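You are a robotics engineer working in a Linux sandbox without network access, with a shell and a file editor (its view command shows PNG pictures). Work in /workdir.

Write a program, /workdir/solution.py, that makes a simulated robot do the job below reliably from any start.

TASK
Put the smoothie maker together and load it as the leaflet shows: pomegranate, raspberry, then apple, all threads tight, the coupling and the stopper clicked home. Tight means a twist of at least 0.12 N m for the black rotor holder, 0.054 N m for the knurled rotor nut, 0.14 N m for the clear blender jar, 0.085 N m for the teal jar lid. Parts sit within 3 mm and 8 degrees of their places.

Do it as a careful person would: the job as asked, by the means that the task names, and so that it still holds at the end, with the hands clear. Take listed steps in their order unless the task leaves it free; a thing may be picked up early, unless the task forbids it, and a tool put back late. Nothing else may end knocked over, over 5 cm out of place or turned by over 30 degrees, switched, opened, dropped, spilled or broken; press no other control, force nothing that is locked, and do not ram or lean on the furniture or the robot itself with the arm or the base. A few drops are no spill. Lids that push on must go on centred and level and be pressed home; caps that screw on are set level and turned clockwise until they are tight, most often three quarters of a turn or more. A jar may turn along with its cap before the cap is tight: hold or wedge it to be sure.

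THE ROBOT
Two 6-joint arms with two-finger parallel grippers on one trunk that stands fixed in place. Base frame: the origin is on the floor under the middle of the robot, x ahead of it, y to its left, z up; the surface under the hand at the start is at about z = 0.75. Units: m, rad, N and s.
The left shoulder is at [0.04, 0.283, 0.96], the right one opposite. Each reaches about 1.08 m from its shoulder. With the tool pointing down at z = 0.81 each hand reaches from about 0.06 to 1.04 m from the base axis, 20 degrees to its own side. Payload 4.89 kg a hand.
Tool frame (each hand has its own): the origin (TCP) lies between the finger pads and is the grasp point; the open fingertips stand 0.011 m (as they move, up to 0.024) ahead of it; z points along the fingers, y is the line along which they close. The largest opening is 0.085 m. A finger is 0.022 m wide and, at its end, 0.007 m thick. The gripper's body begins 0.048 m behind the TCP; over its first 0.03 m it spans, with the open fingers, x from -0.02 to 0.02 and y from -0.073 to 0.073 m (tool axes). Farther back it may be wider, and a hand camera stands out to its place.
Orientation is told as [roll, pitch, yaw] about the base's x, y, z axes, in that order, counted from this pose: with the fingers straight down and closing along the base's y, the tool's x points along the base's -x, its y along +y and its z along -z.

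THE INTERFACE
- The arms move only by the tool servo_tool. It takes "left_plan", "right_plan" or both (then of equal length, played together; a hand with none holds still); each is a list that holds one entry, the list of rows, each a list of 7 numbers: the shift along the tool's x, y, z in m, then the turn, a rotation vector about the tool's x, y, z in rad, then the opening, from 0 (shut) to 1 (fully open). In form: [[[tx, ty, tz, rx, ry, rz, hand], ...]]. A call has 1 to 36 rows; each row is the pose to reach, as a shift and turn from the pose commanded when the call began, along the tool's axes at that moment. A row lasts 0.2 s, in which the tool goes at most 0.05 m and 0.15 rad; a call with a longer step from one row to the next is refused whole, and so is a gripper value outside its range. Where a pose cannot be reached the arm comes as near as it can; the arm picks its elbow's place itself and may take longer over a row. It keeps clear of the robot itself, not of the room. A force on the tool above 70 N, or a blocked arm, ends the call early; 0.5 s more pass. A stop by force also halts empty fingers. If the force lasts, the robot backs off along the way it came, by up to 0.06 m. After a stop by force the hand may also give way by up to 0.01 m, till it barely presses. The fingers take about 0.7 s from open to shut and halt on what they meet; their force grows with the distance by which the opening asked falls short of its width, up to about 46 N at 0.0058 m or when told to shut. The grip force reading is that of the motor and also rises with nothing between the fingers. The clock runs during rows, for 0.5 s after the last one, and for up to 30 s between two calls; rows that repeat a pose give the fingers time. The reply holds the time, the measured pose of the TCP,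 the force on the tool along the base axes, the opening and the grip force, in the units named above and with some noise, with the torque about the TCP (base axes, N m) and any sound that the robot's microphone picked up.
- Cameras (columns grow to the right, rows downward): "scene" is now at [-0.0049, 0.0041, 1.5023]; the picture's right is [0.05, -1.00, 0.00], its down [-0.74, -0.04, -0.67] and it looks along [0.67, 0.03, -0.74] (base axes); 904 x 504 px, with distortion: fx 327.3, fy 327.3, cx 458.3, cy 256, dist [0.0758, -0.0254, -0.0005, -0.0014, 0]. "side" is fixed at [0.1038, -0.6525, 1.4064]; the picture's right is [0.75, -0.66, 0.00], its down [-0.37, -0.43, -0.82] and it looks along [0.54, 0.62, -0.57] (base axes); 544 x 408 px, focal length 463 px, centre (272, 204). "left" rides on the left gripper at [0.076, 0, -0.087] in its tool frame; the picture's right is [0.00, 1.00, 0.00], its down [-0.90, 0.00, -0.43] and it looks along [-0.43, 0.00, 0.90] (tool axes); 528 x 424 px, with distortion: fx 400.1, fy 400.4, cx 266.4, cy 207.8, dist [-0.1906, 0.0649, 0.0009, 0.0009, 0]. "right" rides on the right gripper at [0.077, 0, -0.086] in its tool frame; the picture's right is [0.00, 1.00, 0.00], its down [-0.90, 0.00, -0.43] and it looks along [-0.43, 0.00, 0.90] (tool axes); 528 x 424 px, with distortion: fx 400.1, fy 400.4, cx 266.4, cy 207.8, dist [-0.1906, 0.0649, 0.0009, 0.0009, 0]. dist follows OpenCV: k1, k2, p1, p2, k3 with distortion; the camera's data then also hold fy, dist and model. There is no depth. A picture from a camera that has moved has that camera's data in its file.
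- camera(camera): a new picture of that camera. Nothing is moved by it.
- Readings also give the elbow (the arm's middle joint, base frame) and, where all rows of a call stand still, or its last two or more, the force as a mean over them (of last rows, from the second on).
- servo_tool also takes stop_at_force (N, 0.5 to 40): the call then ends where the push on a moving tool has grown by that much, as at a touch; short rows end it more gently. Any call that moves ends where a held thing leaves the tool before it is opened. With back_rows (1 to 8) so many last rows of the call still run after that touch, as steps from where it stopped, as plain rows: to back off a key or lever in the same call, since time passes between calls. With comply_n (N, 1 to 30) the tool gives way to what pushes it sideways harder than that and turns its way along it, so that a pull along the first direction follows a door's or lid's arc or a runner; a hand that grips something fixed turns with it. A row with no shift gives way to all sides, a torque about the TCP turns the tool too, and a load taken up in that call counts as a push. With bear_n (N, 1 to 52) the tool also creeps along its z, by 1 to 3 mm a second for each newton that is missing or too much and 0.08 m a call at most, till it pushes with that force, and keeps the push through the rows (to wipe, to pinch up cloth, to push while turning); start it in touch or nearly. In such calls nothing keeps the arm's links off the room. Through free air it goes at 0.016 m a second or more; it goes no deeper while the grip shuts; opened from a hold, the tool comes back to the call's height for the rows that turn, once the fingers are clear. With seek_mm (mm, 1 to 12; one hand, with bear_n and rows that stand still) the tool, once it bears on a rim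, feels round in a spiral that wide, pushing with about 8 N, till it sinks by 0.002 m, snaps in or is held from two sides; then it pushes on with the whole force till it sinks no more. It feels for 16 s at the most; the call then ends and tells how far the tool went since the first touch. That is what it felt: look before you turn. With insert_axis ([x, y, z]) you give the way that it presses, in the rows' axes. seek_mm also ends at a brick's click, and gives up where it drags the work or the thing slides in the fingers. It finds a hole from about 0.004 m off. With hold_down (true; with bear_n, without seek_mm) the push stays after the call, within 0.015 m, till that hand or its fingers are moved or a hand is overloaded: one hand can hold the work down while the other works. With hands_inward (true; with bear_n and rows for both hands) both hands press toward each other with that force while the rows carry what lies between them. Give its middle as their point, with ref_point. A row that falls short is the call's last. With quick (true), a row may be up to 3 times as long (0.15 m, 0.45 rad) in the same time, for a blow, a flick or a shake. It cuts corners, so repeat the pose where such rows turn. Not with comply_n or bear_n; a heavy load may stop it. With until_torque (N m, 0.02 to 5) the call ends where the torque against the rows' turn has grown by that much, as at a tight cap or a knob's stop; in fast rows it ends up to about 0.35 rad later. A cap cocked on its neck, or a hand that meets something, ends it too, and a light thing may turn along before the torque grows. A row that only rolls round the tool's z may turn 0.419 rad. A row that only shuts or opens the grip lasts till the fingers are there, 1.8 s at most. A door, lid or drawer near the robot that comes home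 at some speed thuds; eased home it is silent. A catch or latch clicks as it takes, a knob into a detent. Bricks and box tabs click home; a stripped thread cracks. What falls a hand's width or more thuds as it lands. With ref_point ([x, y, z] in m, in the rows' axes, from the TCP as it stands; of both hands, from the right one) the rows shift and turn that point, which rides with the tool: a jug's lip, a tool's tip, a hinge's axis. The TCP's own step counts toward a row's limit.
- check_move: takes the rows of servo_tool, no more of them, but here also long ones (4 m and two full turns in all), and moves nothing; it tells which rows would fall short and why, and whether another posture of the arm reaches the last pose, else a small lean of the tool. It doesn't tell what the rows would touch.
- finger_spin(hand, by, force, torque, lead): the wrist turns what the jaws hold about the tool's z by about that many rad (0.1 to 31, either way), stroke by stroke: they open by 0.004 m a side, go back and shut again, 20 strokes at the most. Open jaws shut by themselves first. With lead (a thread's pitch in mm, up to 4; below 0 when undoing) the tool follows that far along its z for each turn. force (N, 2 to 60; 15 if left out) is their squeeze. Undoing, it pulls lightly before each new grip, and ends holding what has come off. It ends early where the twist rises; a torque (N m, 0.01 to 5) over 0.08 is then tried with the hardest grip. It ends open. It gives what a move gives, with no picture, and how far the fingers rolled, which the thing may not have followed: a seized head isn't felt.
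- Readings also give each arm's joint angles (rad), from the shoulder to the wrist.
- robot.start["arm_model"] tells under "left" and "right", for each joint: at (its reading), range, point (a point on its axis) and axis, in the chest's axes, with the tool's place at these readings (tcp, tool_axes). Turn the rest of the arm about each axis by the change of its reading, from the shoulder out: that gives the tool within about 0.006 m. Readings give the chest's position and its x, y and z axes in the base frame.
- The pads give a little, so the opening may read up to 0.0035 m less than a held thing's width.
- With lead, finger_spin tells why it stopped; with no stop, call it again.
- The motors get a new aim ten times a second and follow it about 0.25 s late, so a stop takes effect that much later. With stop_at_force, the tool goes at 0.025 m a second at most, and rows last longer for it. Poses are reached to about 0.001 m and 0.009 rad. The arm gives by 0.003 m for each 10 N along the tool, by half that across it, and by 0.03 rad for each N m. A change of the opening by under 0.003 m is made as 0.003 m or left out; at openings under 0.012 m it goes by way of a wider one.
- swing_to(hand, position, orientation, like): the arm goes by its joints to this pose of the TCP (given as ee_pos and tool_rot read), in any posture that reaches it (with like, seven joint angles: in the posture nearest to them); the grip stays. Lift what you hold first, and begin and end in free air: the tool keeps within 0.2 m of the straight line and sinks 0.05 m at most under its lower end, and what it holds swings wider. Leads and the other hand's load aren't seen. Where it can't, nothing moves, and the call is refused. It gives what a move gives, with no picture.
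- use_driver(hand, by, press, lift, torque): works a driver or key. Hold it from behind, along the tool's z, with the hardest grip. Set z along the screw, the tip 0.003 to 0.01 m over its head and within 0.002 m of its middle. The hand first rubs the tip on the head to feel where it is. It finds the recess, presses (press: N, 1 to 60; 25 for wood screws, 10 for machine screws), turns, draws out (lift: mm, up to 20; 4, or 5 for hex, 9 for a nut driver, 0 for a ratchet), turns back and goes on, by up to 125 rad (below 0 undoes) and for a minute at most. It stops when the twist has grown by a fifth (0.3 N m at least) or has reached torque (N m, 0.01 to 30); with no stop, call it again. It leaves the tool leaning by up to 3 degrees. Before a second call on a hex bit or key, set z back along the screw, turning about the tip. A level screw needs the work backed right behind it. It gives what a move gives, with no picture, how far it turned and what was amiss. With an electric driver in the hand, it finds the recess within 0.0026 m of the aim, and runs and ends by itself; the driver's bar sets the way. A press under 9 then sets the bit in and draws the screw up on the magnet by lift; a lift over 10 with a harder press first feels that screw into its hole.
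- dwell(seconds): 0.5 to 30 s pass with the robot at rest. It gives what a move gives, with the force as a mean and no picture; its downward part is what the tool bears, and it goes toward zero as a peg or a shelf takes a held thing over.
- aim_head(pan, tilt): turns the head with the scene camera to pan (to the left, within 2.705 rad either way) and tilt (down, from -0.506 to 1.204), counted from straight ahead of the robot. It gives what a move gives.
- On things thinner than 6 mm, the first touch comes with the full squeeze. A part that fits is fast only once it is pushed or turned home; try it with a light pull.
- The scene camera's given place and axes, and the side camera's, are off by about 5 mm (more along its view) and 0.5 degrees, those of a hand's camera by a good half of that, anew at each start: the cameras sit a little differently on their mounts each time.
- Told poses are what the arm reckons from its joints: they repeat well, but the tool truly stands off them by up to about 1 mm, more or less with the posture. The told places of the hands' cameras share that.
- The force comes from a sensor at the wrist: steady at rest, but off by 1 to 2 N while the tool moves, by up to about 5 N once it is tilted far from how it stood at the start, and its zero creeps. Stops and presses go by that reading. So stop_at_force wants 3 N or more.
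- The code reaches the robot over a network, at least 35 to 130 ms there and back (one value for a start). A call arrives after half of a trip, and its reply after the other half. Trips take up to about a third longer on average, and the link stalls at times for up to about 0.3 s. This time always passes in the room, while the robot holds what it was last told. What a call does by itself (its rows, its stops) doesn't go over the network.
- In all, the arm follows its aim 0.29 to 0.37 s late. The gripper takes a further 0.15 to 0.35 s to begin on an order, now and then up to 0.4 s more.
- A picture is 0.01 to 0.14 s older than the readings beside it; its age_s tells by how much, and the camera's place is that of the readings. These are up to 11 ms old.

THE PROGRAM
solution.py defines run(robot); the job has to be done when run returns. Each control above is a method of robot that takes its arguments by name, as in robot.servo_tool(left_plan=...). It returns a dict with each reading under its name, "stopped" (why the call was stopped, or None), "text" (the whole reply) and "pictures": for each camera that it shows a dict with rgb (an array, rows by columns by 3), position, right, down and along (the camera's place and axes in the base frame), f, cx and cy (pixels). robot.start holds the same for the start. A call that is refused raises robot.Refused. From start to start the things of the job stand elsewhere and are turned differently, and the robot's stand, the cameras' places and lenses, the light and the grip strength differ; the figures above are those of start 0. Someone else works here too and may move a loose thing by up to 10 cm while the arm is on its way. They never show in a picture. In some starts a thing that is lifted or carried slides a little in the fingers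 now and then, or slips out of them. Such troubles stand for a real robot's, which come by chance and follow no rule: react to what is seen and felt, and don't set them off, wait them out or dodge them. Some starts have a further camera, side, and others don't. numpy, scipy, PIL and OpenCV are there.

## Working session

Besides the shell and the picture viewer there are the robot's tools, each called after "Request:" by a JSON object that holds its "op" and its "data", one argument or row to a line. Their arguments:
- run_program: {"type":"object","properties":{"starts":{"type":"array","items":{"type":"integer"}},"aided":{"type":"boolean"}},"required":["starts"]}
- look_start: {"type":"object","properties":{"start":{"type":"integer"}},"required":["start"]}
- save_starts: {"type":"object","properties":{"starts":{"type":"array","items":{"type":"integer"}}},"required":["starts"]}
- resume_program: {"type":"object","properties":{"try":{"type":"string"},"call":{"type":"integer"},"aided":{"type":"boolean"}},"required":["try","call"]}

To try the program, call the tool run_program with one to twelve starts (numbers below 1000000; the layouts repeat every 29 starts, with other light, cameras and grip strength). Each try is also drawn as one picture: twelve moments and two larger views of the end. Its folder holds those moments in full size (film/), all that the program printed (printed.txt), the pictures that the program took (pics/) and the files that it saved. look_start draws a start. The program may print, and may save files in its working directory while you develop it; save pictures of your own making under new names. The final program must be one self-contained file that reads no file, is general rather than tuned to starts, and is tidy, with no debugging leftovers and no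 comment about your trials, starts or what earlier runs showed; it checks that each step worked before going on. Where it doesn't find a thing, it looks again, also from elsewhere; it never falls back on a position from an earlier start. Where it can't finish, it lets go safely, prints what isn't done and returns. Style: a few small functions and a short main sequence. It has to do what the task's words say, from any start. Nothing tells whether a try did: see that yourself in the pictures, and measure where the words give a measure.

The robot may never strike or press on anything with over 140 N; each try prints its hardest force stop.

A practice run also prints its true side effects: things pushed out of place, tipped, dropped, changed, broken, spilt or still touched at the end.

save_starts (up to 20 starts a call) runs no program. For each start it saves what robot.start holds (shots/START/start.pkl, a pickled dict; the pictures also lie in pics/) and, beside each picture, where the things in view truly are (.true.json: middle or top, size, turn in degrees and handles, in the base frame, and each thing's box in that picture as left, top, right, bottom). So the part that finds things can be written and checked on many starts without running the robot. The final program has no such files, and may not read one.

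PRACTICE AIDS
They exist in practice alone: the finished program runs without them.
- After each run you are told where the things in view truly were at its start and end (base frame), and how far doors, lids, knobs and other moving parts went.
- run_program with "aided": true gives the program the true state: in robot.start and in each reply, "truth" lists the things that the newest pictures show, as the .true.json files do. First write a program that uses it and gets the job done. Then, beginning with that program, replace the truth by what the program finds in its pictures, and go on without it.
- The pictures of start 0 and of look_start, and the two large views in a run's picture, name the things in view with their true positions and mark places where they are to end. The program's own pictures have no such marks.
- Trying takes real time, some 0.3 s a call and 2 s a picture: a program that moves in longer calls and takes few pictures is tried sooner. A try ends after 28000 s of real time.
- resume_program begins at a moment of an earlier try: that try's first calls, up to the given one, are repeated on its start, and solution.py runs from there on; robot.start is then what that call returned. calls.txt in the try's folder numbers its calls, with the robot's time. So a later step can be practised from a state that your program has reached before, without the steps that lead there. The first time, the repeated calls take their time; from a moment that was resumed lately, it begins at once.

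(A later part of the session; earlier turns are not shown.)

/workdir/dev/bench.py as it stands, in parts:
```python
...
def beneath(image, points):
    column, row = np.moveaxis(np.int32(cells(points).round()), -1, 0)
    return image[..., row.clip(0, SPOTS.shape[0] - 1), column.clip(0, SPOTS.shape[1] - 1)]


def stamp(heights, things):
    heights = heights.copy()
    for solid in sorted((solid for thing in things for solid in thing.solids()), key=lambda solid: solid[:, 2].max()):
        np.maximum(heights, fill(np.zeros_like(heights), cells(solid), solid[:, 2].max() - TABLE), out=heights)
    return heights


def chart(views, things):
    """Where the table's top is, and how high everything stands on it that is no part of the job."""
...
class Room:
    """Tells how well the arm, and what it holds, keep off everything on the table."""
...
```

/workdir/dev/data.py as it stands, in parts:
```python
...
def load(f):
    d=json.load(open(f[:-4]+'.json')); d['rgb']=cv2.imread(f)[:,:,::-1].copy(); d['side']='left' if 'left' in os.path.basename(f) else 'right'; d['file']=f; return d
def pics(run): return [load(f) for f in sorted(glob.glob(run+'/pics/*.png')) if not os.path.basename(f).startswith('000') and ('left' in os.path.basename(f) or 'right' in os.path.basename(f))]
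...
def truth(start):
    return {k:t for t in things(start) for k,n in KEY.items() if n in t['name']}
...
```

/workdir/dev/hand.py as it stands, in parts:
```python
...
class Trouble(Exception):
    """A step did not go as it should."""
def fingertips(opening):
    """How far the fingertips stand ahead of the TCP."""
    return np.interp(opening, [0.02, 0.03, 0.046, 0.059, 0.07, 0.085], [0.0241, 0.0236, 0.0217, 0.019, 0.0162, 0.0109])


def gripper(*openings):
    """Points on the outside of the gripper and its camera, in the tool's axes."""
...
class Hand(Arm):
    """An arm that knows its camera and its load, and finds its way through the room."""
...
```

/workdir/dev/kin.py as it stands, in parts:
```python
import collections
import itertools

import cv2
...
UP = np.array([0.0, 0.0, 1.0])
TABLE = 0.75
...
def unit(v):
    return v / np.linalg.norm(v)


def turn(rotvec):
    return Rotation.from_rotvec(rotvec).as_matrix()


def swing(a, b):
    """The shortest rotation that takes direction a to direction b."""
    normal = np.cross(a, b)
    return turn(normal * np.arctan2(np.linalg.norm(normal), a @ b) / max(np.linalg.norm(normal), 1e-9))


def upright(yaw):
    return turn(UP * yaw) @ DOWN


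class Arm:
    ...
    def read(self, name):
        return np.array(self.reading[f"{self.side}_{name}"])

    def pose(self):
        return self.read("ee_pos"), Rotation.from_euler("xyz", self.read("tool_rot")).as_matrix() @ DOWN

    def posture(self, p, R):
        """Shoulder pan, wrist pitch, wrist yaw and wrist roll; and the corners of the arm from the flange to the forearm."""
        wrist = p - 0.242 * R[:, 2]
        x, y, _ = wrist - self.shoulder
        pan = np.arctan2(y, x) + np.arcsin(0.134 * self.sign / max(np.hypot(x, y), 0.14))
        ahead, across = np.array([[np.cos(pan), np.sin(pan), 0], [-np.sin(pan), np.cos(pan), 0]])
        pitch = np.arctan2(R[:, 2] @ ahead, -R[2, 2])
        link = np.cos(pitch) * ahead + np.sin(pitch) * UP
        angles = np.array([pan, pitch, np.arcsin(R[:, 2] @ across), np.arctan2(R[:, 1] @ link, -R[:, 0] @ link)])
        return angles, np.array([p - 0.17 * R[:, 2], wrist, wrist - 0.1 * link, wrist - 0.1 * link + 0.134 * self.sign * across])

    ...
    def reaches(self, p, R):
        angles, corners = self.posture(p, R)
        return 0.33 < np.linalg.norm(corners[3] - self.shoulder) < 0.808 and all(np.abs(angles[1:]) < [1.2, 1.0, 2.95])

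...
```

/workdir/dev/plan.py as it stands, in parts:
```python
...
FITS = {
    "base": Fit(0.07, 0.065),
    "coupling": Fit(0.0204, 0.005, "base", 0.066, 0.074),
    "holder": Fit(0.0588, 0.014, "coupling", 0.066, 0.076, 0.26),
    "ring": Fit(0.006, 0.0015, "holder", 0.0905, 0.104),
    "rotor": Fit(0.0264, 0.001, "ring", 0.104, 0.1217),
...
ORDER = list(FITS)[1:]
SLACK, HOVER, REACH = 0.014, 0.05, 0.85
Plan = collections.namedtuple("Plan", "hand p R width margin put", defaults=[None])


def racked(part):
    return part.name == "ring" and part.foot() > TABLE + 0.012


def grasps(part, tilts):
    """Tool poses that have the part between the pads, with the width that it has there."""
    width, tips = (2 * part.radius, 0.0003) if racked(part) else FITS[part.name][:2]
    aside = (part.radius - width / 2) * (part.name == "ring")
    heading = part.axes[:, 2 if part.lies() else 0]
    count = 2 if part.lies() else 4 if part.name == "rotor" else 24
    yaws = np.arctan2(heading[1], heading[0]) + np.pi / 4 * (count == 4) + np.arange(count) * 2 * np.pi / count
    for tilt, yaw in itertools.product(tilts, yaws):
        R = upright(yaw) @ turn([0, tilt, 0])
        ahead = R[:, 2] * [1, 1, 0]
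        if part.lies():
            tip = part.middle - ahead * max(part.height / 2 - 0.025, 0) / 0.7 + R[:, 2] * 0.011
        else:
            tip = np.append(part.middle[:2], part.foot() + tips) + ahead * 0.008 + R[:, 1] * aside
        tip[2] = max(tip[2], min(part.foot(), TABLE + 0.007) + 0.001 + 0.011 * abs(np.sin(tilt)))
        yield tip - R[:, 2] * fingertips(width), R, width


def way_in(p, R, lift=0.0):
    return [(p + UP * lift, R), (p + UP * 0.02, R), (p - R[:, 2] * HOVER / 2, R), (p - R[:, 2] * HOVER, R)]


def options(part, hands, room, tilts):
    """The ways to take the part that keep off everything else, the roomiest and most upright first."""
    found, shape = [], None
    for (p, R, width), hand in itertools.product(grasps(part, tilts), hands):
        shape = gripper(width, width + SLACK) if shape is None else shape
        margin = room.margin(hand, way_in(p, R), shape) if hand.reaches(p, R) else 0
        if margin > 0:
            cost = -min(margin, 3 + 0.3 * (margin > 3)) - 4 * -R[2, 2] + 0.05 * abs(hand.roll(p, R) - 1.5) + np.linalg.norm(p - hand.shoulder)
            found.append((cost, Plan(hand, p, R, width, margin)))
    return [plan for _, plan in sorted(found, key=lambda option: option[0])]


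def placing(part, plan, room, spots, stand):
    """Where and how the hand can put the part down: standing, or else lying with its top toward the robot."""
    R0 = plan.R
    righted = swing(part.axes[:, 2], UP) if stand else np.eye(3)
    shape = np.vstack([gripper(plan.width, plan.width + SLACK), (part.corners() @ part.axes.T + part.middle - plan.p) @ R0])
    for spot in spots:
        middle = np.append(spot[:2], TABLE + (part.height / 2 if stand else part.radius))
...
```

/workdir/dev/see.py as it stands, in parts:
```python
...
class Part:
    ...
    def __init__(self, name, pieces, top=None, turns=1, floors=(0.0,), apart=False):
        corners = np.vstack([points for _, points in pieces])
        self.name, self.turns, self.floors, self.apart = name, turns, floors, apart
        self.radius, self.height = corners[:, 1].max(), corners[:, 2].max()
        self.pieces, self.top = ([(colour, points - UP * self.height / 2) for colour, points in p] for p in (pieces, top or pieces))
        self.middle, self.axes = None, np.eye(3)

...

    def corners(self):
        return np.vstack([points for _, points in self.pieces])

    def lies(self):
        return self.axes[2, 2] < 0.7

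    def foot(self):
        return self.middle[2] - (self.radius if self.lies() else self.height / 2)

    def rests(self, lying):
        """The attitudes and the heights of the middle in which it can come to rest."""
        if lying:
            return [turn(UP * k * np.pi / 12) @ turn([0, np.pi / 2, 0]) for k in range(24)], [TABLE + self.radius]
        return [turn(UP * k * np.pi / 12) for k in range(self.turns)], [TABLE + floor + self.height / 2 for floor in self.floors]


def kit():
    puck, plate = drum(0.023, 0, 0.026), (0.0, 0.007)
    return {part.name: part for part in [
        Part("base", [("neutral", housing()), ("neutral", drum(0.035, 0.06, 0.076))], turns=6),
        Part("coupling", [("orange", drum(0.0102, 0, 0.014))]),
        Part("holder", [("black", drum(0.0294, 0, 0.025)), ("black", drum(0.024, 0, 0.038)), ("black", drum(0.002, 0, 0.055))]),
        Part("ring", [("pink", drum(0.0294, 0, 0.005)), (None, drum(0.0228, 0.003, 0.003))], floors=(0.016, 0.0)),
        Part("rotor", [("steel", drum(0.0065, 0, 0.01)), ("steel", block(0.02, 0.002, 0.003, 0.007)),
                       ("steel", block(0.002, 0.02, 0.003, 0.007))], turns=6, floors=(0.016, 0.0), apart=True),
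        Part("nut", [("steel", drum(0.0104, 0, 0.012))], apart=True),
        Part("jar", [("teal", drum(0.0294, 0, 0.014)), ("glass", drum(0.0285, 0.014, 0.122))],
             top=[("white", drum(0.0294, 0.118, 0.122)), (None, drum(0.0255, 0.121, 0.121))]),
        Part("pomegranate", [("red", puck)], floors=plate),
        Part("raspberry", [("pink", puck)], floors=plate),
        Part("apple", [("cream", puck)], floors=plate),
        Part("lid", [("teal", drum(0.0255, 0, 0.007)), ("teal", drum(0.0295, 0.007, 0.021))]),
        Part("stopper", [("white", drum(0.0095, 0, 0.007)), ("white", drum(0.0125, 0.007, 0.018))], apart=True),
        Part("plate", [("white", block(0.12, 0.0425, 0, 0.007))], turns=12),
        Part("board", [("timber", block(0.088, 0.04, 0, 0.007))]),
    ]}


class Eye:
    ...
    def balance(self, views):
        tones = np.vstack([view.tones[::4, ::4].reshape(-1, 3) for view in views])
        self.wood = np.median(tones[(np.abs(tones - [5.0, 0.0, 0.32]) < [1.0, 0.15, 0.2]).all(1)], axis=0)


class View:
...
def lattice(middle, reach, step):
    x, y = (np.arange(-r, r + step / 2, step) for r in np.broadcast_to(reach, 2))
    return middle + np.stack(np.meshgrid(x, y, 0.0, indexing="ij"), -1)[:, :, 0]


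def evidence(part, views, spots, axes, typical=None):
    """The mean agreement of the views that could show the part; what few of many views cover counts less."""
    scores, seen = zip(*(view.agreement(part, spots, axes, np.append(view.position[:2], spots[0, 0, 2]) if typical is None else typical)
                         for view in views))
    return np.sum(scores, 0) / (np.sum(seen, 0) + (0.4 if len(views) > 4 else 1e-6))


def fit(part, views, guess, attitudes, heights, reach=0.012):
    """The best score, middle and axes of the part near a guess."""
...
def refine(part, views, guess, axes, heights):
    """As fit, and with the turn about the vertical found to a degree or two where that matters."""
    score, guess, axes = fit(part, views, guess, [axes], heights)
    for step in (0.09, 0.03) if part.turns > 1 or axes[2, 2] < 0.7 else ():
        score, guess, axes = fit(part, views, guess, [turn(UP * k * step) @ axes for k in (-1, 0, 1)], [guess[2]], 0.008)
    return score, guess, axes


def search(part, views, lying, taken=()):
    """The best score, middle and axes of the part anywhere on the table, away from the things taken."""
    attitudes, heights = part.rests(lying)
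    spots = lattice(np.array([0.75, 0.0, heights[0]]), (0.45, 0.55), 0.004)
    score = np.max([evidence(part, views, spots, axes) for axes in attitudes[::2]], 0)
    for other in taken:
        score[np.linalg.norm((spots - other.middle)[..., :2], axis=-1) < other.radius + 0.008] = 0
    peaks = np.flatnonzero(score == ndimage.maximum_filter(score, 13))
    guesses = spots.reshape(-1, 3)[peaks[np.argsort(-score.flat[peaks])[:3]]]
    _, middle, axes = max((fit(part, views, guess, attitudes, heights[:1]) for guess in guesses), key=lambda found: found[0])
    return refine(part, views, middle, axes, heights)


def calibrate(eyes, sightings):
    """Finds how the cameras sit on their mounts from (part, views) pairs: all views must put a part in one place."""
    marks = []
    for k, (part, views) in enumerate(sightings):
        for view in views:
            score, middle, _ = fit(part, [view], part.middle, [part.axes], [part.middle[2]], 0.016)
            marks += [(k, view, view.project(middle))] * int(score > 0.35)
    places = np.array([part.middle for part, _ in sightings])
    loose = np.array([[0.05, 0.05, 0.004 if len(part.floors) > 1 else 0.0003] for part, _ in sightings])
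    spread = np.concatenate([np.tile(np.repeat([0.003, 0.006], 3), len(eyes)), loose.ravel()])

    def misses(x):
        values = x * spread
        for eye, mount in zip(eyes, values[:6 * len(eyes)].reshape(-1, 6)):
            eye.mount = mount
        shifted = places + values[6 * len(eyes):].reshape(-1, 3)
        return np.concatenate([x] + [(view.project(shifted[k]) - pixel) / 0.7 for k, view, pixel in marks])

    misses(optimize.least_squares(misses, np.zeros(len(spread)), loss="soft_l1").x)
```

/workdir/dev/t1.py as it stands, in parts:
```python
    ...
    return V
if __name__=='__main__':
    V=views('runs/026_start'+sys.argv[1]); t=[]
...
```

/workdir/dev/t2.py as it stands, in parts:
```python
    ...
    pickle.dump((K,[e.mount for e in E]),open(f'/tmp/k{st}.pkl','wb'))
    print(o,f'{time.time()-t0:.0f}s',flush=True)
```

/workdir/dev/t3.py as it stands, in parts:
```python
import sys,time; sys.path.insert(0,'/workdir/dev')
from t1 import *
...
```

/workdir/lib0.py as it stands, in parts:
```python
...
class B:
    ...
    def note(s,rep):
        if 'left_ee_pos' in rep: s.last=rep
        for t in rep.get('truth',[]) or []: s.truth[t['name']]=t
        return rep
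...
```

```bash
cd /workdir; sed -i 's/np.arctan2(R\[:, 1\] @ link, -R\[:, 0\] @ link)/np.arctan2(-R[:, 1] @ link, -R[:, 0] @ link)/' dev/kin.py
python3 - <<'E'
s=open('/workdir/dev/see.py').read()
old=s[s.index('def search('):s.index('def calibrate(')]
new='''def search(part, views, lying, taken=(), around=None):
    """The best score, middle and axes of the part around a place, or anywhere on the table, away from the things taken."""
    attitudes, heights = part.rests(lying)
    if around is None:
        spots = lattice(np.array([0.75, 0.0, heights[0]]), (0.45, 0.55), 0.004)
    else:
        spots, heights = lattice(around, 0.12, 0.003), [around[2]]
    score = np.max([evidence(part, views, spots, axes) for axes in attitudes[::2]], 0)
    for other in taken:
        score[np.linalg.norm((spots - other.middle)[..., :2], axis=-1) < other.radius + 0.008] = 0
    peaks = np.flatnonzero(score == ndimage.maximum_filter(score, 13))
    guesses = spots.reshape(-1, 3)[peaks[np.argsort(-score.flat[peaks])[:3]]]
    _, middle, axes = max((fit(part, views, guess, attitudes, heights[:1]) for guess in guesses), key=lambda found: found[0])
    return refine(part, views, middle, axes, heights)


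'''
s=s.replace(old,new).replace("self.middle, self.axes = None, np.eye(3)","self.score, self.middle, self.axes = 0.0, None, np.eye(3)")
s=s.replace('''    def corners(self):''','''    def moved(self, middle):
        twin = copy.copy(self)
        twin.middle, twin.axes = middle, np.eye(3)
        return twin

    def corners(self):''')
open('/workdir/dev/see.py','w').write(s)
s=open('/workdir/dev/kin.py').read().replace("import itertools\n","import copy\nimport itertools\n"); open('/workdir/dev/kin.py','w').write(s)
E
cat > dev/scene.py <<'E'
from plan import *
#---
def apart(a, b):
    return np.linalg.norm((a - b)[..., :2], axis=-1)


class Scene:
    """What is known of the table: the parts, which of them are still to be fitted, and everything else on it."""

    def __init__(self, hands):
        self.hands, self.parts, self.todo = hands, kit(), list(ORDER)
        self.base, self.plate = self.parts["base"], self.parts["plate"]
        self.top = self.clutter = None

    def loose(self):
        return [self.parts[name] for name in self.todo]

    def stack(self):
        return [self.base] + [self.parts[name] for name in ORDER if name not in self.todo]

    def seat(self, part):
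        return np.append(self.base.middle[:2], TABLE + FITS[part.name].home + part.height / 2)

    def heights(self, *without):
        return stamp(self.clutter, [part for part in self.parts.values() if part not in without and part.middle is not None])

    def room(self, *without):
        return Room(self.heights(*without))

    def fitters(self):
        """The hands that can stand upright over the whole smoothie maker."""
        return [hand for hand in self.hands if apart(hand.shoulder, self.base.middle) < REACH + 0.01]

    def over_edge(self, part):
        """How far the part's middle lies outside the plate's edge."""
        return (np.abs((part.middle - self.plate.middle) @ self.plate.axes) - self.plate.corners().max(0))[:2].max()

    def settle(self):
        """Puts the fitted parts on the base's axis, and the loose ones on what lies under them."""
        for part in self.stack()[1:]:
            part.middle = self.seat(part)
        for part in self.loose():
            if part.middle is not None and (self.over_edge(part) < 0 or part.foot() < TABLE + 0.012):
                part.middle = part.middle + UP * (TABLE + self.plate.height * (self.over_edge(part) < 0) - part.foot())

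    def learn(self, views):
        """Finds everything in a set of pictures of the whole table."""
        plain = [self.parts[name] for name in ("coupling", "lid", "raspberry", "pomegranate", "holder", "stopper") if name in self.todo]
        if self.clutter is None:
            for hand in self.hands:
                hand.eye.balance([view for view in views if view.eye is hand.eye])
            for part in plain:
                part.score, part.middle, part.axes = search(part, views, False)
            self.sightings = [(copy.copy(part), views) for part in plain]
            calibrate([hand.eye for hand in self.hands], self.sightings)
        taken = []
        for name in ("base", "coupling", "lid", "raspberry", "pomegranate", "apple", "ring", "holder", "stopper", "jar", "nut", "rotor"):
            if name == "base" or name in self.todo:
                part = self.parts[name]
                found = [search(part, views, lying, taken) for lying in (False, True)[:1 + (name == "jar")]]
                part.score, part.middle, part.axes = max(found, key=lambda option: option[0])
                taken.append(part)
        self.plate.score, self.plate.middle, self.plate.axes = search(self.plate, views, False)
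        if self.clutter is None:
            ring, rotor, board = (self.parts[name] for name in ("ring", "rotor", "board"))
            along = (rotor.middle - ring.middle) * [1, 1, 0]
            board.middle, board.axes = np.append((ring.middle + along / 2)[:2], TABLE + 0.0035), swing(np.eye(3)[0], unit(along))
            ring.middle[2], rotor.middle[2] = (TABLE + part.floors[0] + part.height / 2 for part in (ring, rotor))
        self.settle()
        self.top, self.clutter = chart(views, self.parts.values())

    def locate(self, part, view):
        """Finds the part again in a picture of the place where it was."""
        found = refine(part, [view], part.middle, part.axes, [part.middle[2]])
        others = [other for other in [self.base, *self.loose()] if other.middle is not None and apart(other.middle, part.middle) > 0.005]
        farther = search(part, [view], part.lies(), others, part.middle)
        note("locate", part.name, "was %.2f" % part.score, "near %.2f" % found[0], "far %.2f" % farther[0], err(part, found[1]), "moved", mm(found[1] - part.middle), mm(farther[1] - part.middle))  #dev
        if farther[0] > found[0] + 0.1:
            found = farther
        if found[0] < 0.5 * part.score:
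            raise Trouble(f"the {part.name} is not where it was")
        _, part.middle, part.axes = found
        if part in self.stack():
            self.base.middle = np.append(part.middle[:2], self.base.middle[2])
        self.settle()

    def fitting(self, part):
        """A way to take the part from straight above when its turn has come, or None if it has to be moved first."""
        if part.lies() or racked(part) or abs(self.over_edge(part)) < part.radius + 0.002:
            return None
        earlier = self.loose()[:self.todo.index(part.name)]
        heights = stamp(self.heights(part, *earlier), [other.moved(self.seat(other)) for other in earlier])
        return next((plan for plan in options(part, self.fitters(), Room(heights), [0.0]) if plan.margin > 1), None)

    def spots(self, part):
        """Free places for the part, the best first."""
        space = ndimage.distance_transform_edt(self.top & (self.heights(part) == 0)) * CELL
        spots = lattice(np.array([0.6, 0.0, TABLE]), (0.22, 0.4), 0.02).reshape(-1, 3)
        spots = spots[np.min([apart(spots, hand.shoulder) for hand in self.fitters() or self.hands], 0) < 0.82]
        spots = spots[(beneath(space, spots) > part.radius + 0.015) & (apart(spots, self.base.middle) > 0.15)]
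        return spots[np.argsort(0.03 * apart(spots, part.middle) - beneath(space, spots).clip(0, part.radius + 0.045))]

    def errand(self, part):
        """A way to take the part to a free place, or None."""
        room, spots = self.room(part), self.spots(part)[:60:3]
        tilts = [0.0] + [sign * tilt for tilt in (0.18, 0.34, 0.48, 0.62, 0.78) for sign in (1, -1)] * (not racked(part))
        plans = options(part, self.hands, room, tilts)
        ways = [(plan, True) for plan in plans if plan.R[:, 2] @ part.axes[:, 2] < -0.55][:8] + [(plan, False) for plan in plans if part.lies()]
        for plan, stand in sorted(ways, key=lambda way: way[0].margin < 2):
            put = placing(part, plan, room, spots, stand)
            if put:
                return plan._replace(put=put)
E
cat > dev/t4.py <<'E'
import sys,time,glob; sys.path.insert(0,'/workdir/dev')
from data import *
import scene as S
from scene import *
import pickle
S.note=lambda *a:None
class Rb: start={}
def build(run,fresh=False):
    f='/tmp/sc_'+run.split('/')[-1]+'.pkl'
    if os.path.exists(f) and not fresh: return pickle.load(open(f,'rb'))
    H={s:Hand(Rb,s) for s in('left','right')}; sc=Scene(list(H.values()))
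    V=[View(d,H[d['side']].eye) for d in pics(run)[:16]]; sc.learn(V); sc.sightings=None
    pickle.dump(sc,open(f,'wb')); return sc
def draw(sc,label):
    H=sc.heights(); im=cv2.applyColorMap(np.uint8(np.sqrt(H/0.28).clip(0,1)*255),cv2.COLORMAP_JET); im[~sc.top&(H==0)]=60
    im=im[::-1,::-1][30:520,150:700].copy(); cv2.putText(im,label,(5,25),0,1,(255,255,255),2); return cv2.resize(im,None,fx=0.7,fy=0.7)
if __name__=='__main__':
    tiles=[]
    for run in sys.argv[1:]:
        st=int(run.split('start')[1]); T=truth(st); t0=time.time(); sc=build(run,True); o=f'{st%29}: '
        for n,part in sc.parts.items():
            if n in T and n!='board':
                d=(part.middle-np.array(T[n]['centre']))*1000; e=np.hypot(*d[:2])
                o+=f"{n[:4]} {'!!' if e>6 else ''}{e:.0f}{'z%.0f'%d[2] if abs(d[2])>1.5 else ''}|{part.score*100:.0f} "
        print(o,f'{time.time()-t0:.0f}s',flush=True); tiles.append(draw(sc,str(st%29)))
    while len(tiles)%4: tiles.append(tiles[0]*0)
    cv2.imwrite('v/a.png',np.vstack([np.hstack(tiles[i:i+4]) for i in range(0,len(tiles),4)]))
E
python3 dev/t4.py runs/027_start*
```

```text
0: base 1|76 coup 1|64 hold 1|51 ring 1|47 roto 1|39 nut 2|47 jar 2|51 pome 1|57 rasp 1|63 appl 1|53 lid 2|72 stop 1|67 plat 1|75  28s
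1: base 1|74 coup 1|59 hold 1|54 ring 1|45 roto 1|38 nut 1|44 jar 1|50 pome 2|59 rasp 1|68 appl 2|59 lid 1|67 stop 1|66  29s
2: base 2|78 coup 0|64 hold 3|61 ring 1|47 roto 3|40 nut 1|47 jar 1|57 pome 1|54 rasp 1|73 appl 2|61 lid 1|71 stop 0|68  30s
3: base 1|77 coup 2|67 hold 1|49 ring 1|49 roto 1|45 nut 1|59 jar 1|54 pome 1|65 rasp 1|64 appl 0|57 lid 1|71 stop 1|69  30s
4: base 1|78 coup 1|64 hold 1|57 ring 1|42 roto 2|41 nut 1|43 jar 0|49 pome 1|65 rasp 1|70 appl 2|57 lid 1|72 stop 2|66  32s
5: base 1|73 coup 1|64 hold 1|56 ring 1|49 roto 1|39 nut 2|55 jar 1|42 pome 3|68 rasp 2z-6|71 appl 2|60 lid 1|69 stop 1|68 plat 2|71  33s
6: base 1|78 coup 0|58 hold 0|64 ring 1|47 roto 0|41 nut 0|47 jar 0|53 pome 1|52 rasp 1z-5|73 appl 1|62 lid 0|72 stop 0|64 plat 1|67  32s
7: base 1|71 coup 1|61 hold 0|52 ring 2|41 roto 2|34 nut 2|45 jar 3|47 pome 2|65 rasp 1|68 appl 1|50 lid 1|69 stop 2|66  33s
8: base 1|69 coup 2|59 hold 1|57 ring 0|46 roto 0|35 nut 1|54 jar 0|43 pome 2|64 rasp 2z-4|65 appl 1|60 lid 1|71 stop 1|65 plat 1|65  33s
9: base 2|74 coup 1|64 hold 0|60 ring 0|47 roto 0|38 nut 1|46 jar 1|58 pome 0|63 rasp 1|69 appl 1|57 lid 1|66 stop 0|65 plat 2|59  34s
10: base 1|72 coup 2|65 hold 1|64 ring 2|49 roto 2|36 nut 1|48 jar 2|47 pome 2|66 rasp 1|62 appl 1|51 lid 2|69 stop 1|66  35s
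11: base 1|68 coup 1|59 hold 1|56 ring 0|46 roto 1|35 nut 1|46 jar 2|53 pome 3z-5|58 rasp 1|67 appl 2|53 lid 1|61 stop 1|62  35s
```

View /workdir/v/a.png

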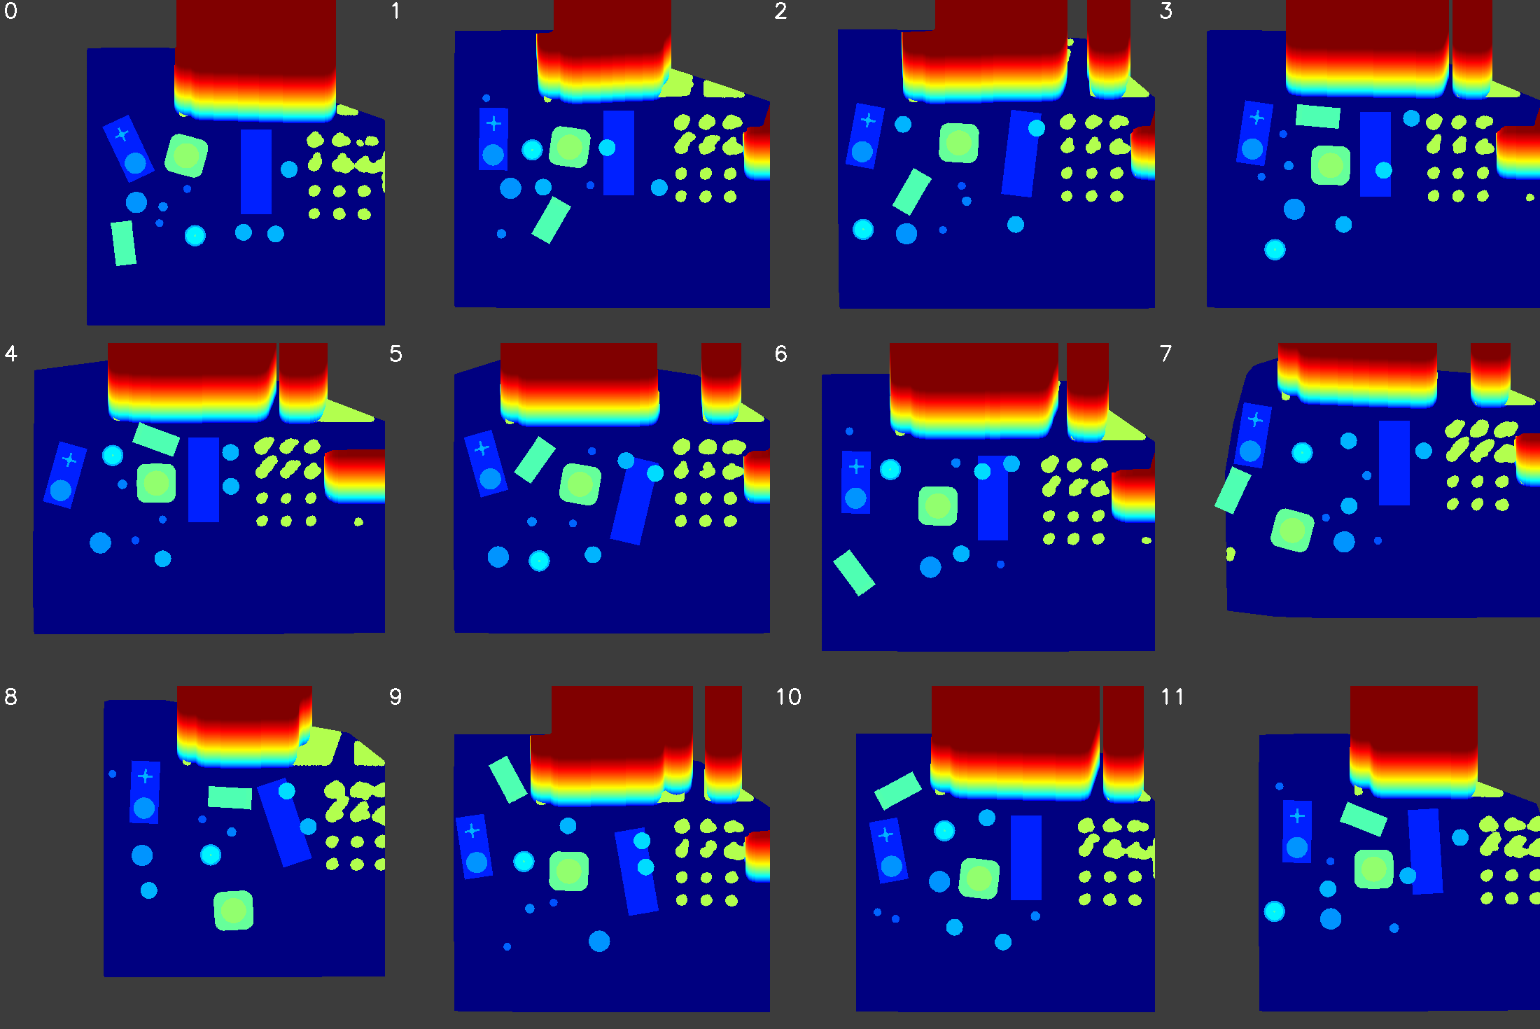

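```bash
cd /workdir; cat > dev/t5.py <<'E'
from t4 import *
def show(pl): 
    a=pl.hand.posture(pl.p,pl.R)[0]; return f"{pl.hand.side[0]} t{np.degrees(np.arccos(-pl.R[2,2])):.0f} m{pl.margin}"
for run in sys.argv[1:]:
    st=int(run.split('start')[1]); sc=build(run); t0=time.time(); o=f'{st%29}: '
    h=min(sc.hands,key=lambda h:apart(h.shoulder,sc.base.middle)); r=apart(h.shoulder,sc.base.middle)
    if r>REACH:
        pl=options(sc.base,[h],sc.room(sc.base),[0.0]); o+=f"[base {r:.3f} {show(pl[0]) if pl else None}] "
        sc.base.middle=sc.base.middle+unit((h.shoulder-sc.base.middle)*[1,1,0])*min(r-0.84,0.035)
    for it in range(14):
        stuck=[p for p in sc.loose() if not sc.fitting(p)]
        if not stuck: break
        cands=stuck+sorted([p for p in sc.loose() if p not in stuck],key=lambda p:apart(p.middle,stuck[0].middle))[:2]
        for p in cands:
            pl=sc.errand(p)
            if pl and pl.margin>1: break
            o+=f"({p.name[:4]} {show(pl) if pl else 'NONE'}) "
        else: o+='STUCK'; break
        Q=pl.put[1]@pl.R.T; p.middle=pl.put[0]+Q@(p.middle-pl.p); p.axes=Q@p.axes
        o+=f"{p.name[:4]} {show(pl)}{' relay' if p.lies() else ''}>({p.middle[0]:.2f},{p.middle[1]:.2f}) "
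    print(o,f'{time.time()-t0:.0f}s',flush=True)
E
cd dev; (cd ..; python3 dev/t5.py runs/027_start* runs/026_start{14,19,21,23,26,28})
```

```text
0: ring l t0 m4>(0.52,0.04) roto l t0 m4>(0.66,-0.10) jar r t36 m4>(0.54,0.16)  2s
1: [base 0.856 r t0 m4] coup l t10 m4>(0.62,0.12) ring l t0 m4>(0.50,0.22) roto l t0 m4>(0.50,0.12) jar r t36 m4>(0.60,0.02) appl r t0 m4>(0.62,-0.10)  4s
2: [base 0.861 r t0 m4] ring l t0 m4>(0.48,0.22) roto l t0 m4>(0.50,0.04) jar l t36 m4>(0.68,0.10) rasp r t0 m4>(0.60,-0.30) appl l t0 m4>(0.58,-0.08)  4s
3: ring l t0 m4>(0.70,0.28) jar r t36 m2>(0.60,-0.14) appl r t0 m4>(0.60,-0.24)  3s
4: [base 0.862 l t0 m4] ring l t0 m4>(0.68,0.32) (jar r t36 m1) pome r t0 m4>(0.66,-0.12) (jar r t36 m1) rasp r t0 m4>(0.58,-0.18) (jar r t36 m1) hold l t0 m4>(0.78,0.22) (jar r t36 m1) stop l t10 m4>(0.60,0.16) (jar r t36 m1) coup l t10 m4>(0.66,-0.04) (jar r t36 m1) hold l t0 m4>(0.78,0.22) (jar r t36 m1) hold l t0 m4>(0.78,0.22) (jar r t36 m1) hold l t0 m4>(0.78,0.22) (jar r t36 m1) hold l t0 m4>(0.78,0.22) (jar r t36 m1) hold l t0 m4>(0.78,0.22) (jar r t36 m1) hold l t0 m4>(0.78,0.22) (jar r t36 m1) hold l t0 m4>(0.78,0.22) (jar r t36 m1) hold l t0 m4>(0.78,0.22)  11s
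5: [base 0.858 r t0 m4] ring l t0 m4>(0.52,0.20) roto l t0 m4>(0.52,0.10) nut r t10 m4>(0.66,-0.02) jar l t36 m4>(0.54,-0.02) pome r t0 m4>(0.64,-0.30) rasp r t0 m4>(0.60,-0.18)  4s
6: coup l t10 m4>(0.70,0.20) ring l t0 m4>(0.64,0.14) jar l t36 m4>(0.58,0.26) rasp r t0 m4>(0.60,-0.24) appl r t0 m4>(0.54,-0.10) stop r t10 m4>(0.52,-0.02)  5s
7: hold l t10 m4>(0.58,0.02) ring l t0 m4>(0.58,0.20) roto l t28 m4>(0.60,-0.10) jar l t36 m4>(0.82,0.22) rasp r t19 m4>(0.70,-0.22)  4s
8: coup l t10 m4>(0.76,0.00) ring l t0 m4>(0.64,-0.02) roto l t19 m4>(0.76,-0.22) jar r t0 m4 relay>(0.64,-0.32) jar r t0 m4 relay>(0.64,-0.32) jar r t0 m4 relay>(0.64,-0.32) jar r t0 m4 relay>(0.64,-0.32) jar r t0 m4 relay>(0.64,-0.32) jar r t0 m4 relay>(0.64,-0.32) jar r t0 m4 relay>(0.64,-0.32) jar r t0 m4 relay>(0.64,-0.32) jar r t0 m4 relay>(0.64,-0.32) jar r t0 m4 relay>(0.64,-0.32) jar r t0 m4 relay>(0.64,-0.32)  8s
9: ring l t0 m4>(0.62,0.22) (jar NONE) pome r t0 m4>(0.54,-0.32) (jar NONE) rasp r t0 m4>(0.52,-0.22) (jar NONE) appl l t0 m4>(0.54,0.00) (jar NONE) roto l t0 m4>(0.52,0.24) (jar NONE) hold l t0 m4>(0.76,0.12) (jar NONE) hold l t0 m4>(0.76,0.12) (jar NONE) hold l t0 m4>(0.76,0.12) (jar NONE) hold l t0 m4>(0.76,0.12) (jar NONE) hold l t0 m4>(0.76,0.12) (jar NONE) hold l t0 m4>(0.76,0.12) (jar NONE) hold l t0 m4>(0.76,0.12) (jar NONE) hold l t0 m4>(0.76,0.12) (jar NONE) hold l t0 m4>(0.76,0.12)  13s
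10: ring l t0 m4>(0.50,0.10) jar l t10 m4 relay>(0.44,0.00) jar r t36 m4>(0.44,0.00) pome r t0 m4>(0.56,-0.34)  4s
11: coup l t10 m4>(0.68,0.14) ring l t0 m4>(0.50,0.10) jar r tnan m3 relay>(0.56,-0.28) jar l t36 m4>(0.56,-0.28) pome r t0 m4>(0.56,-0.10)  4s
14: ring l t0 m4>(0.62,0.10) roto l t0 m4>(0.68,-0.02) nut l t45 m4>(0.56,0.04) jar r t10 m4>(0.64,-0.24) rasp r t0 m4>(0.60,-0.38) appl r t0 m4>(0.54,-0.18) lid l t0 m4>(0.50,0.12)  5s
19: hold l t0 m4>(0.68,0.06) ring l t0 m4>(0.58,0.10) roto l t0 m4>(0.52,0.18) nut r t19 m4>(0.62,-0.14) (jar NONE) appl r t0 m4>(0.54,-0.18) (jar NONE) hold l t0 m4>(0.68,0.06) (jar NONE) hold l t0 m4>(0.68,0.06) (jar NONE) hold l t0 m4>(0.68,0.06) (jar NONE) hold l t0 m4>(0.68,0.06) (jar NONE) hold l t0 m4>(0.68,0.06) (jar NONE) hold l t0 m4>(0.68,0.06) (jar NONE) hold l t0 m4>(0.68,0.06) (jar NONE) hold l t0 m4>(0.68,0.06) (jar NONE) hold l t0 m4>(0.68,0.06)  10s
21: hold l t36 m4>(0.64,-0.04) ring l t0 m4>(0.58,0.18) jar l t36 m4>(0.56,0.04) pome r t0 m4>(0.66,-0.28) stop r t10 m4>(0.66,-0.38)  3s
23: [base 0.856 r tnan m4] ring l t0 m4>(0.62,0.16) (jar NONE) rasp r t19 m4>(0.64,0.00) (jar NONE) roto l t0 m4>(0.54,0.24) (jar NONE) coup l t0 m4>(0.72,0.22) (jar NONE) hold l t0 m4>(0.56,0.06) (jar NONE) stop l t0 m4>(0.76,0.14) (jar NONE) stop l t0 m4>(0.76,0.14) (jar NONE) stop l t0 m4>(0.76,0.14) (jar NONE) stop l t0 m4>(0.76,0.14) (jar NONE) stop l t0 m4>(0.76,0.14) (jar NONE) stop l t0 m4>(0.76,0.14) (jar NONE) stop l t0 m4>(0.76,0.14) (jar NONE) stop l t0 m4>(0.76,0.14) (jar NONE) stop l t0 m4>(0.76,0.14)  11s
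26: ring l t0 m4>(0.58,0.12) roto l t10 m4>(0.58,0.02) jar r t0 m3 relay>(0.54,-0.08) roto r t10 m3>(0.50,0.04) jar l t36 m4>(0.54,-0.08)  4s
28: [base 0.878 r t0 m4] ring l t0 m4>(0.56,0.20) roto l t0 m4>(0.54,0.10) jar r t36 m4>(0.66,0.06) appl r t0 m4>(0.58,-0.20) lid l t0 m4>(0.54,0.00)  4s/workdir/dev/t5.py:3: RuntimeWarning: invalid value encountered in arccos
  a=pl.hand.posture(pl.p,pl.R)[0]; return f"{pl.hand.side[0]} t{np.degrees(np.arccos(-pl.R[2,2])):.0f} m{pl.margin}"
```

```bash
cd /workdir; python3 - <<'E'
s=open('dev/plan.py').read()
old=s[s.index('def grasps('):]
new='''def grasps(part, tilts):
    """Tool poses that have the standing part between the pads, with the width that it has there."""
    width, tips = (2 * part.radius, 0.0003) if racked(part) else FITS[part.name][:2]
    aside = (part.radius - width / 2) * (part.name == "ring")
    yaws = part.heading() + (np.arange(0.5, 4) * np.pi / 2 if part.name == "rotor" else np.arange(24) * np.pi / 12)
    for tilt, yaw in itertools.product(tilts, yaws):
        R = upright(yaw) @ turn([0, tilt, 0])
        height = max(part.foot() + tips, min(part.foot(), TABLE + 0.007) + 0.001 + 0.011 * abs(np.sin(tilt)))
        tip = np.append(part.middle[:2] + R[:2, 2] * 0.008, height) + R[:, 1] * aside
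        yield tip - R[:, 2] * fingertips(width), R, width


def lying_grasps(part, tilts):
    """The same for a part that lies on its side: the hand may lean along it and roll round it."""
    width, axis = FITS[part.name].width, part.axes[:, 2]
    for tilt, roll, yaw in itertools.product(tilts, (0, 0.2, -0.2, 0.36, -0.36, 0.5, -0.5), (0, np.pi)):
        R = turn(axis * roll) @ upright(part.heading() + yaw) @ turn([0, tilt, 0])
        below = 0.011 * abs(R[2, 0]) + (width / 2 + SLACK) * abs(R[2, 1]) + 0.0015
        depth = min(0.011, (part.radius - below) / -R[2, 2])
        tip = part.middle - axis * (R[:, 2] @ axis) * max(part.height / 2 - 0.025, 0) / 0.7 + R[:, 2] * depth
        if depth > 0.002:
            yield tip - R[:, 2] * fingertips(width), R, width


def way_in(p, R, lift=0.0):
    return [(p + UP * lift, R), (p + UP * 0.02, R), (p - R[:, 2] * HOVER / 2, R), (p - R[:, 2] * HOVER, R)]


def options(part, hands, room, tilts):
    """The ways to take the part that keep off everything else, the roomiest and most upright first."""
    found, shape = [], None
    for (p, R, width), hand in itertools.product((lying_grasps if part.lies() else grasps)(part, tilts), hands):
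        shape = gripper(width, width + SLACK) if shape is None else shape
        margin = room.margin(hand, way_in(p, R), shape) if hand.reaches(p, R) else 0
        if margin > 0:
            cost = 2.5 * np.hypot(*R[:2, 2]) - min(margin, 3.3) + 0.05 * abs(hand.roll(p, R) - 1.5) + apart(p, hand.shoulder)
            found.append((cost, Plan(hand, p, R, width, margin)))
    return [plan for _, plan in sorted(found, key=lambda option: option[0])]


def rights(part, plan):
    """Whether the hand comes enough from the part's top for standing it on its foot."""
    return plan.R[:, 2] @ part.axes[:, 2] < -0.55


def placings(part, plan, room, spots):
    """Poses in which the hand can put the part down, on its foot where the grasp allows, and the part as it then is."""
    hand, stand = plan.hand, rights(part, plan)
    shape = np.vstack([gripper(plan.width, plan.width + SLACK), (part.corners() @ part.axes.T + part.middle - plan.p) @ plan.R])
    turns = [turn(UP * k * np.pi / 12) @ (swing(part.axes[:, 2], UP) if stand else np.eye(3)) for k in range(24)]
    wrist = hand.posture(plan.p, plan.R)[0] * [0, 1, 0, 1]
    for spot in spots:
        middle = spot + UP * (part.height / 2 if stand else part.radius)
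        poses = [(middle + Q @ (plan.p - part.middle), Q @ plan.R, part.moved(middle, Q @ part.axes)) for Q in turns
                 if stand or Q @ part.axes[:, 2] @ unit(hand.shoulder - middle) > 0.8]
        poses.sort(key=lambda pose: np.abs(hand.posture(*pose[:2])[0] - wrist) @ [0, 1, 2, 0.3])
        yield from itertools.islice((pose for pose in poses if room.margin(hand, way_in(*pose[:2], 0.008), shape) > 3), 1)
'''
s=s.replace(old,new).replace('''def racked(part):''','''def apart(a, b):
    return np.linalg.norm((a - b)[..., :2], axis=-1)


def racked(part):''').replace("SLACK, HOVER, REACH = 0.014, 0.05, 0.85","SLACK, HOVER, REACH = 0.014, 0.05, 0.85\nTILTS = [0.0] + [sign * tilt for tilt in (0.18, 0.34, 0.48, 0.62, 0.78) for sign in (1, -1)]")
open('dev/plan.py','w').write(s)
s=open('dev/see.py').read()
s=s.replace('''    def moved(self, middle):
        twin = copy.copy(self)
        twin.middle, twin.axes = middle, np.eye(3)
        return twin
''','''    def moved(self, middle, axes):
        twin = copy.copy(self)
        twin.middle, twin.axes = middle, axes
        return twin

    def heading(self):
        x, y, _ = self.axes[:, 2 if self.lies() else 0]
        return np.arctan2(y, x)
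''')
open('dev/see.py','w').write(s)
s=open('dev/scene.py').read()
s=s.replace('''def apart(a, b):
    return np.linalg.norm((a - b)[..., :2], axis=-1)


''','').replace("other.moved(self.seat(other))","other.moved(self.seat(other), np.eye(3))").replace("self.top = self.clutter = None","self.top, self.clutter, self.shifted = None, None, set()")
s=s[:s.index('    def errand(')]+'''    def errand(self, part):
        """A way to take the part to a free place from which it can go on, or None."""
        room, spots = self.room(part), self.spots(part)[:90:3]
        plans = options(part, self.hands, room, TILTS[:1] if racked(part) else TILTS)
        for plan in sorted(plans, key=lambda plan: (plan.margin < 2, not rights(part, plan)))[:12]:
            for p, R, after in placings(part, plan, room, spots):
                if not after.lies() or any(rights(after, then) and then.margin > 2 for then in options(after, self.hands, room, TILTS)):
                    return plan._replace(put=(p, R))

    def next_errand(self, parts):
        """The part to move so that these can be fitted: one of them, or else one that stands in their way."""
        stuck = sorted((part for part in parts if not self.fitting(part)), key=lambda part: part.name == "jar")
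        near = [part for part in self.loose() if part not in stuck and part.name not in self.shifted
                and any(apart(part.middle, other.middle) < 0.13 for other in stuck)]
        for least, candidates in ((2, stuck + near), (1, stuck)):
            for part in candidates:
                plan = self.errand(part)
                if plan and plan.margin >= least:
                    return part
        if stuck:
            raise Trouble(f"no way to take the {stuck[0].name}")
'''
open('dev/scene.py','w').write(s)
E
cat > dev/t5.py <<'E'
from t4 import *
def show(pl): 
    return f"{pl.hand.side[0]} t{np.degrees(np.arcsin(np.hypot(*pl.R[:2,2]))):.0f} m{pl.margin}"
for run in sys.argv[1:]:
    st=int(run.split('start')[1]); sc=build(run); sc.shifted=set(); t0=time.time(); o=f'{st%29}: '
    h=min(sc.hands,key=lambda h:apart(h.shoulder,sc.base.middle)); r=apart(h.shoulder,sc.base.middle)
    if r>REACH:
        pl=options(sc.base,[h],sc.room(sc.base),[0.0]); o+=f"[base {r:.3f} {show(pl[0]) if pl else None}] "
        sc.base.middle=sc.base.middle+unit((h.shoulder-sc.base.middle)*[1,1,0])*min(r-0.84,0.035)
    for it in range(14):
        try: p=sc.next_errand(sc.loose())
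        except Trouble as e: o+=f'STUCK {e}'; break
        if not p: break
        pl=sc.errand(p); sc.shifted.add(p.name)
        Q=pl.put[1]@pl.R.T; p.middle=pl.put[0]+Q@(p.middle-pl.p); p.axes=Q@p.axes
        o+=f"{p.name[:4]} {show(pl)}{' relay' if p.lies() else ''}{'>(%.2f,%.2f)'%tuple(p.middle[:2]) if p.name=='jar' else ''}, "
    print(o,f'{time.time()-t0:.0f}s',flush=True)
E
python3 dev/t5.py runs/027_start* runs/026_start{14,19,21,23,26,28}
```

```text
0: ring l t0 m4, roto l t0 m4, jar l t37 m4>(0.54,0.16),  3s
1: [base 0.856 r t0 m4] coup l t10 m4, ring l t0 m4, roto l t0 m4, appl r t0 m4, jar r t36 m4>(0.60,0.02),  5s
2: [base 0.861 r t0 m4] ring l t0 m4, roto l t0 m4, rasp r t0 m4, appl l t0 m4, jar l t36 m4>(0.68,0.10),  5s
3: ring l t0 m4, appl r t0 m4, jar r t36 m2>(0.60,0.24),  4s
4: [base 0.862 l t0 m4] ring l t0 m4, pome r t0 m4, rasp r t0 m4, jar r t46 m3>(0.78,0.22),  4s
5: [base 0.858 r t0 m4] ring l t0 m4, roto l t0 m4, nut r t10 m4, pome r t0 m4, rasp r t0 m4, jar l t36 m4>(0.54,-0.02),  5s
6: coup l t10 m4, ring l t0 m4, rasp r t0 m4, appl r t0 m4, stop r t10 m4, jar l t36 m4>(0.58,0.26),  6s
7: hold l t10 m4, ring l t0 m4, roto l t28 m4, rasp r t19 m4, jar l t36 m4>(0.82,0.22),  5s
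8: coup l t10 m4, ring l t0 m4, roto l t19 m4, pome r t0 m4, rasp r t0 m4, jar l t40 m4>(0.54,0.02),  5s
9: ring l t0 m4, pome r t0 m4, rasp r t0 m4, appl l t0 m4, jar l t21 m3 relay>(0.44,0.06), jar r t36 m4>(0.44,0.06),  7s
10: ring l t0 m4, pome r t0 m4, jar l t10 m4 relay>(0.44,0.00), jar r t36 m4>(0.44,0.00),  5s
11: coup l t10 m4, ring l t0 m4, pome r t0 m4, jar r t40 m3>(0.52,-0.10),  4s
14: ring l t0 m4, roto l t0 m4, nut l t45 m4, rasp r t0 m4, appl r t10 m3, lid l t0 m4, jar r t10 m4>(0.50,-0.06),  6s
19: hold l t0 m4, ring l t0 m4, roto l t0 m4, nut r t10 m3, appl r t0 m4, jar l t37 m4>(0.48,0.06),  5s
21: hold l t36 m4, ring l t0 m4, pome r t0 m4, stop r t10 m4, jar l t36 m4>(0.56,0.04),  4s
23: [base 0.856 r t0 m4] ring l t0 m4, rasp r t19 m4, jar l t30 m4 relay>(0.54,0.24), jar r t36 m4>(0.54,0.24),  4s
26: ring l t0 m4, roto l t10 m4, jar l t40 m4>(0.54,-0.08),  3s
28: [base 0.878 r t0 m4] ring l t0 m4, roto l t0 m4, appl r t0 m4, lid l t0 m4, jar r t36 m4>(0.66,0.06),  4s
```

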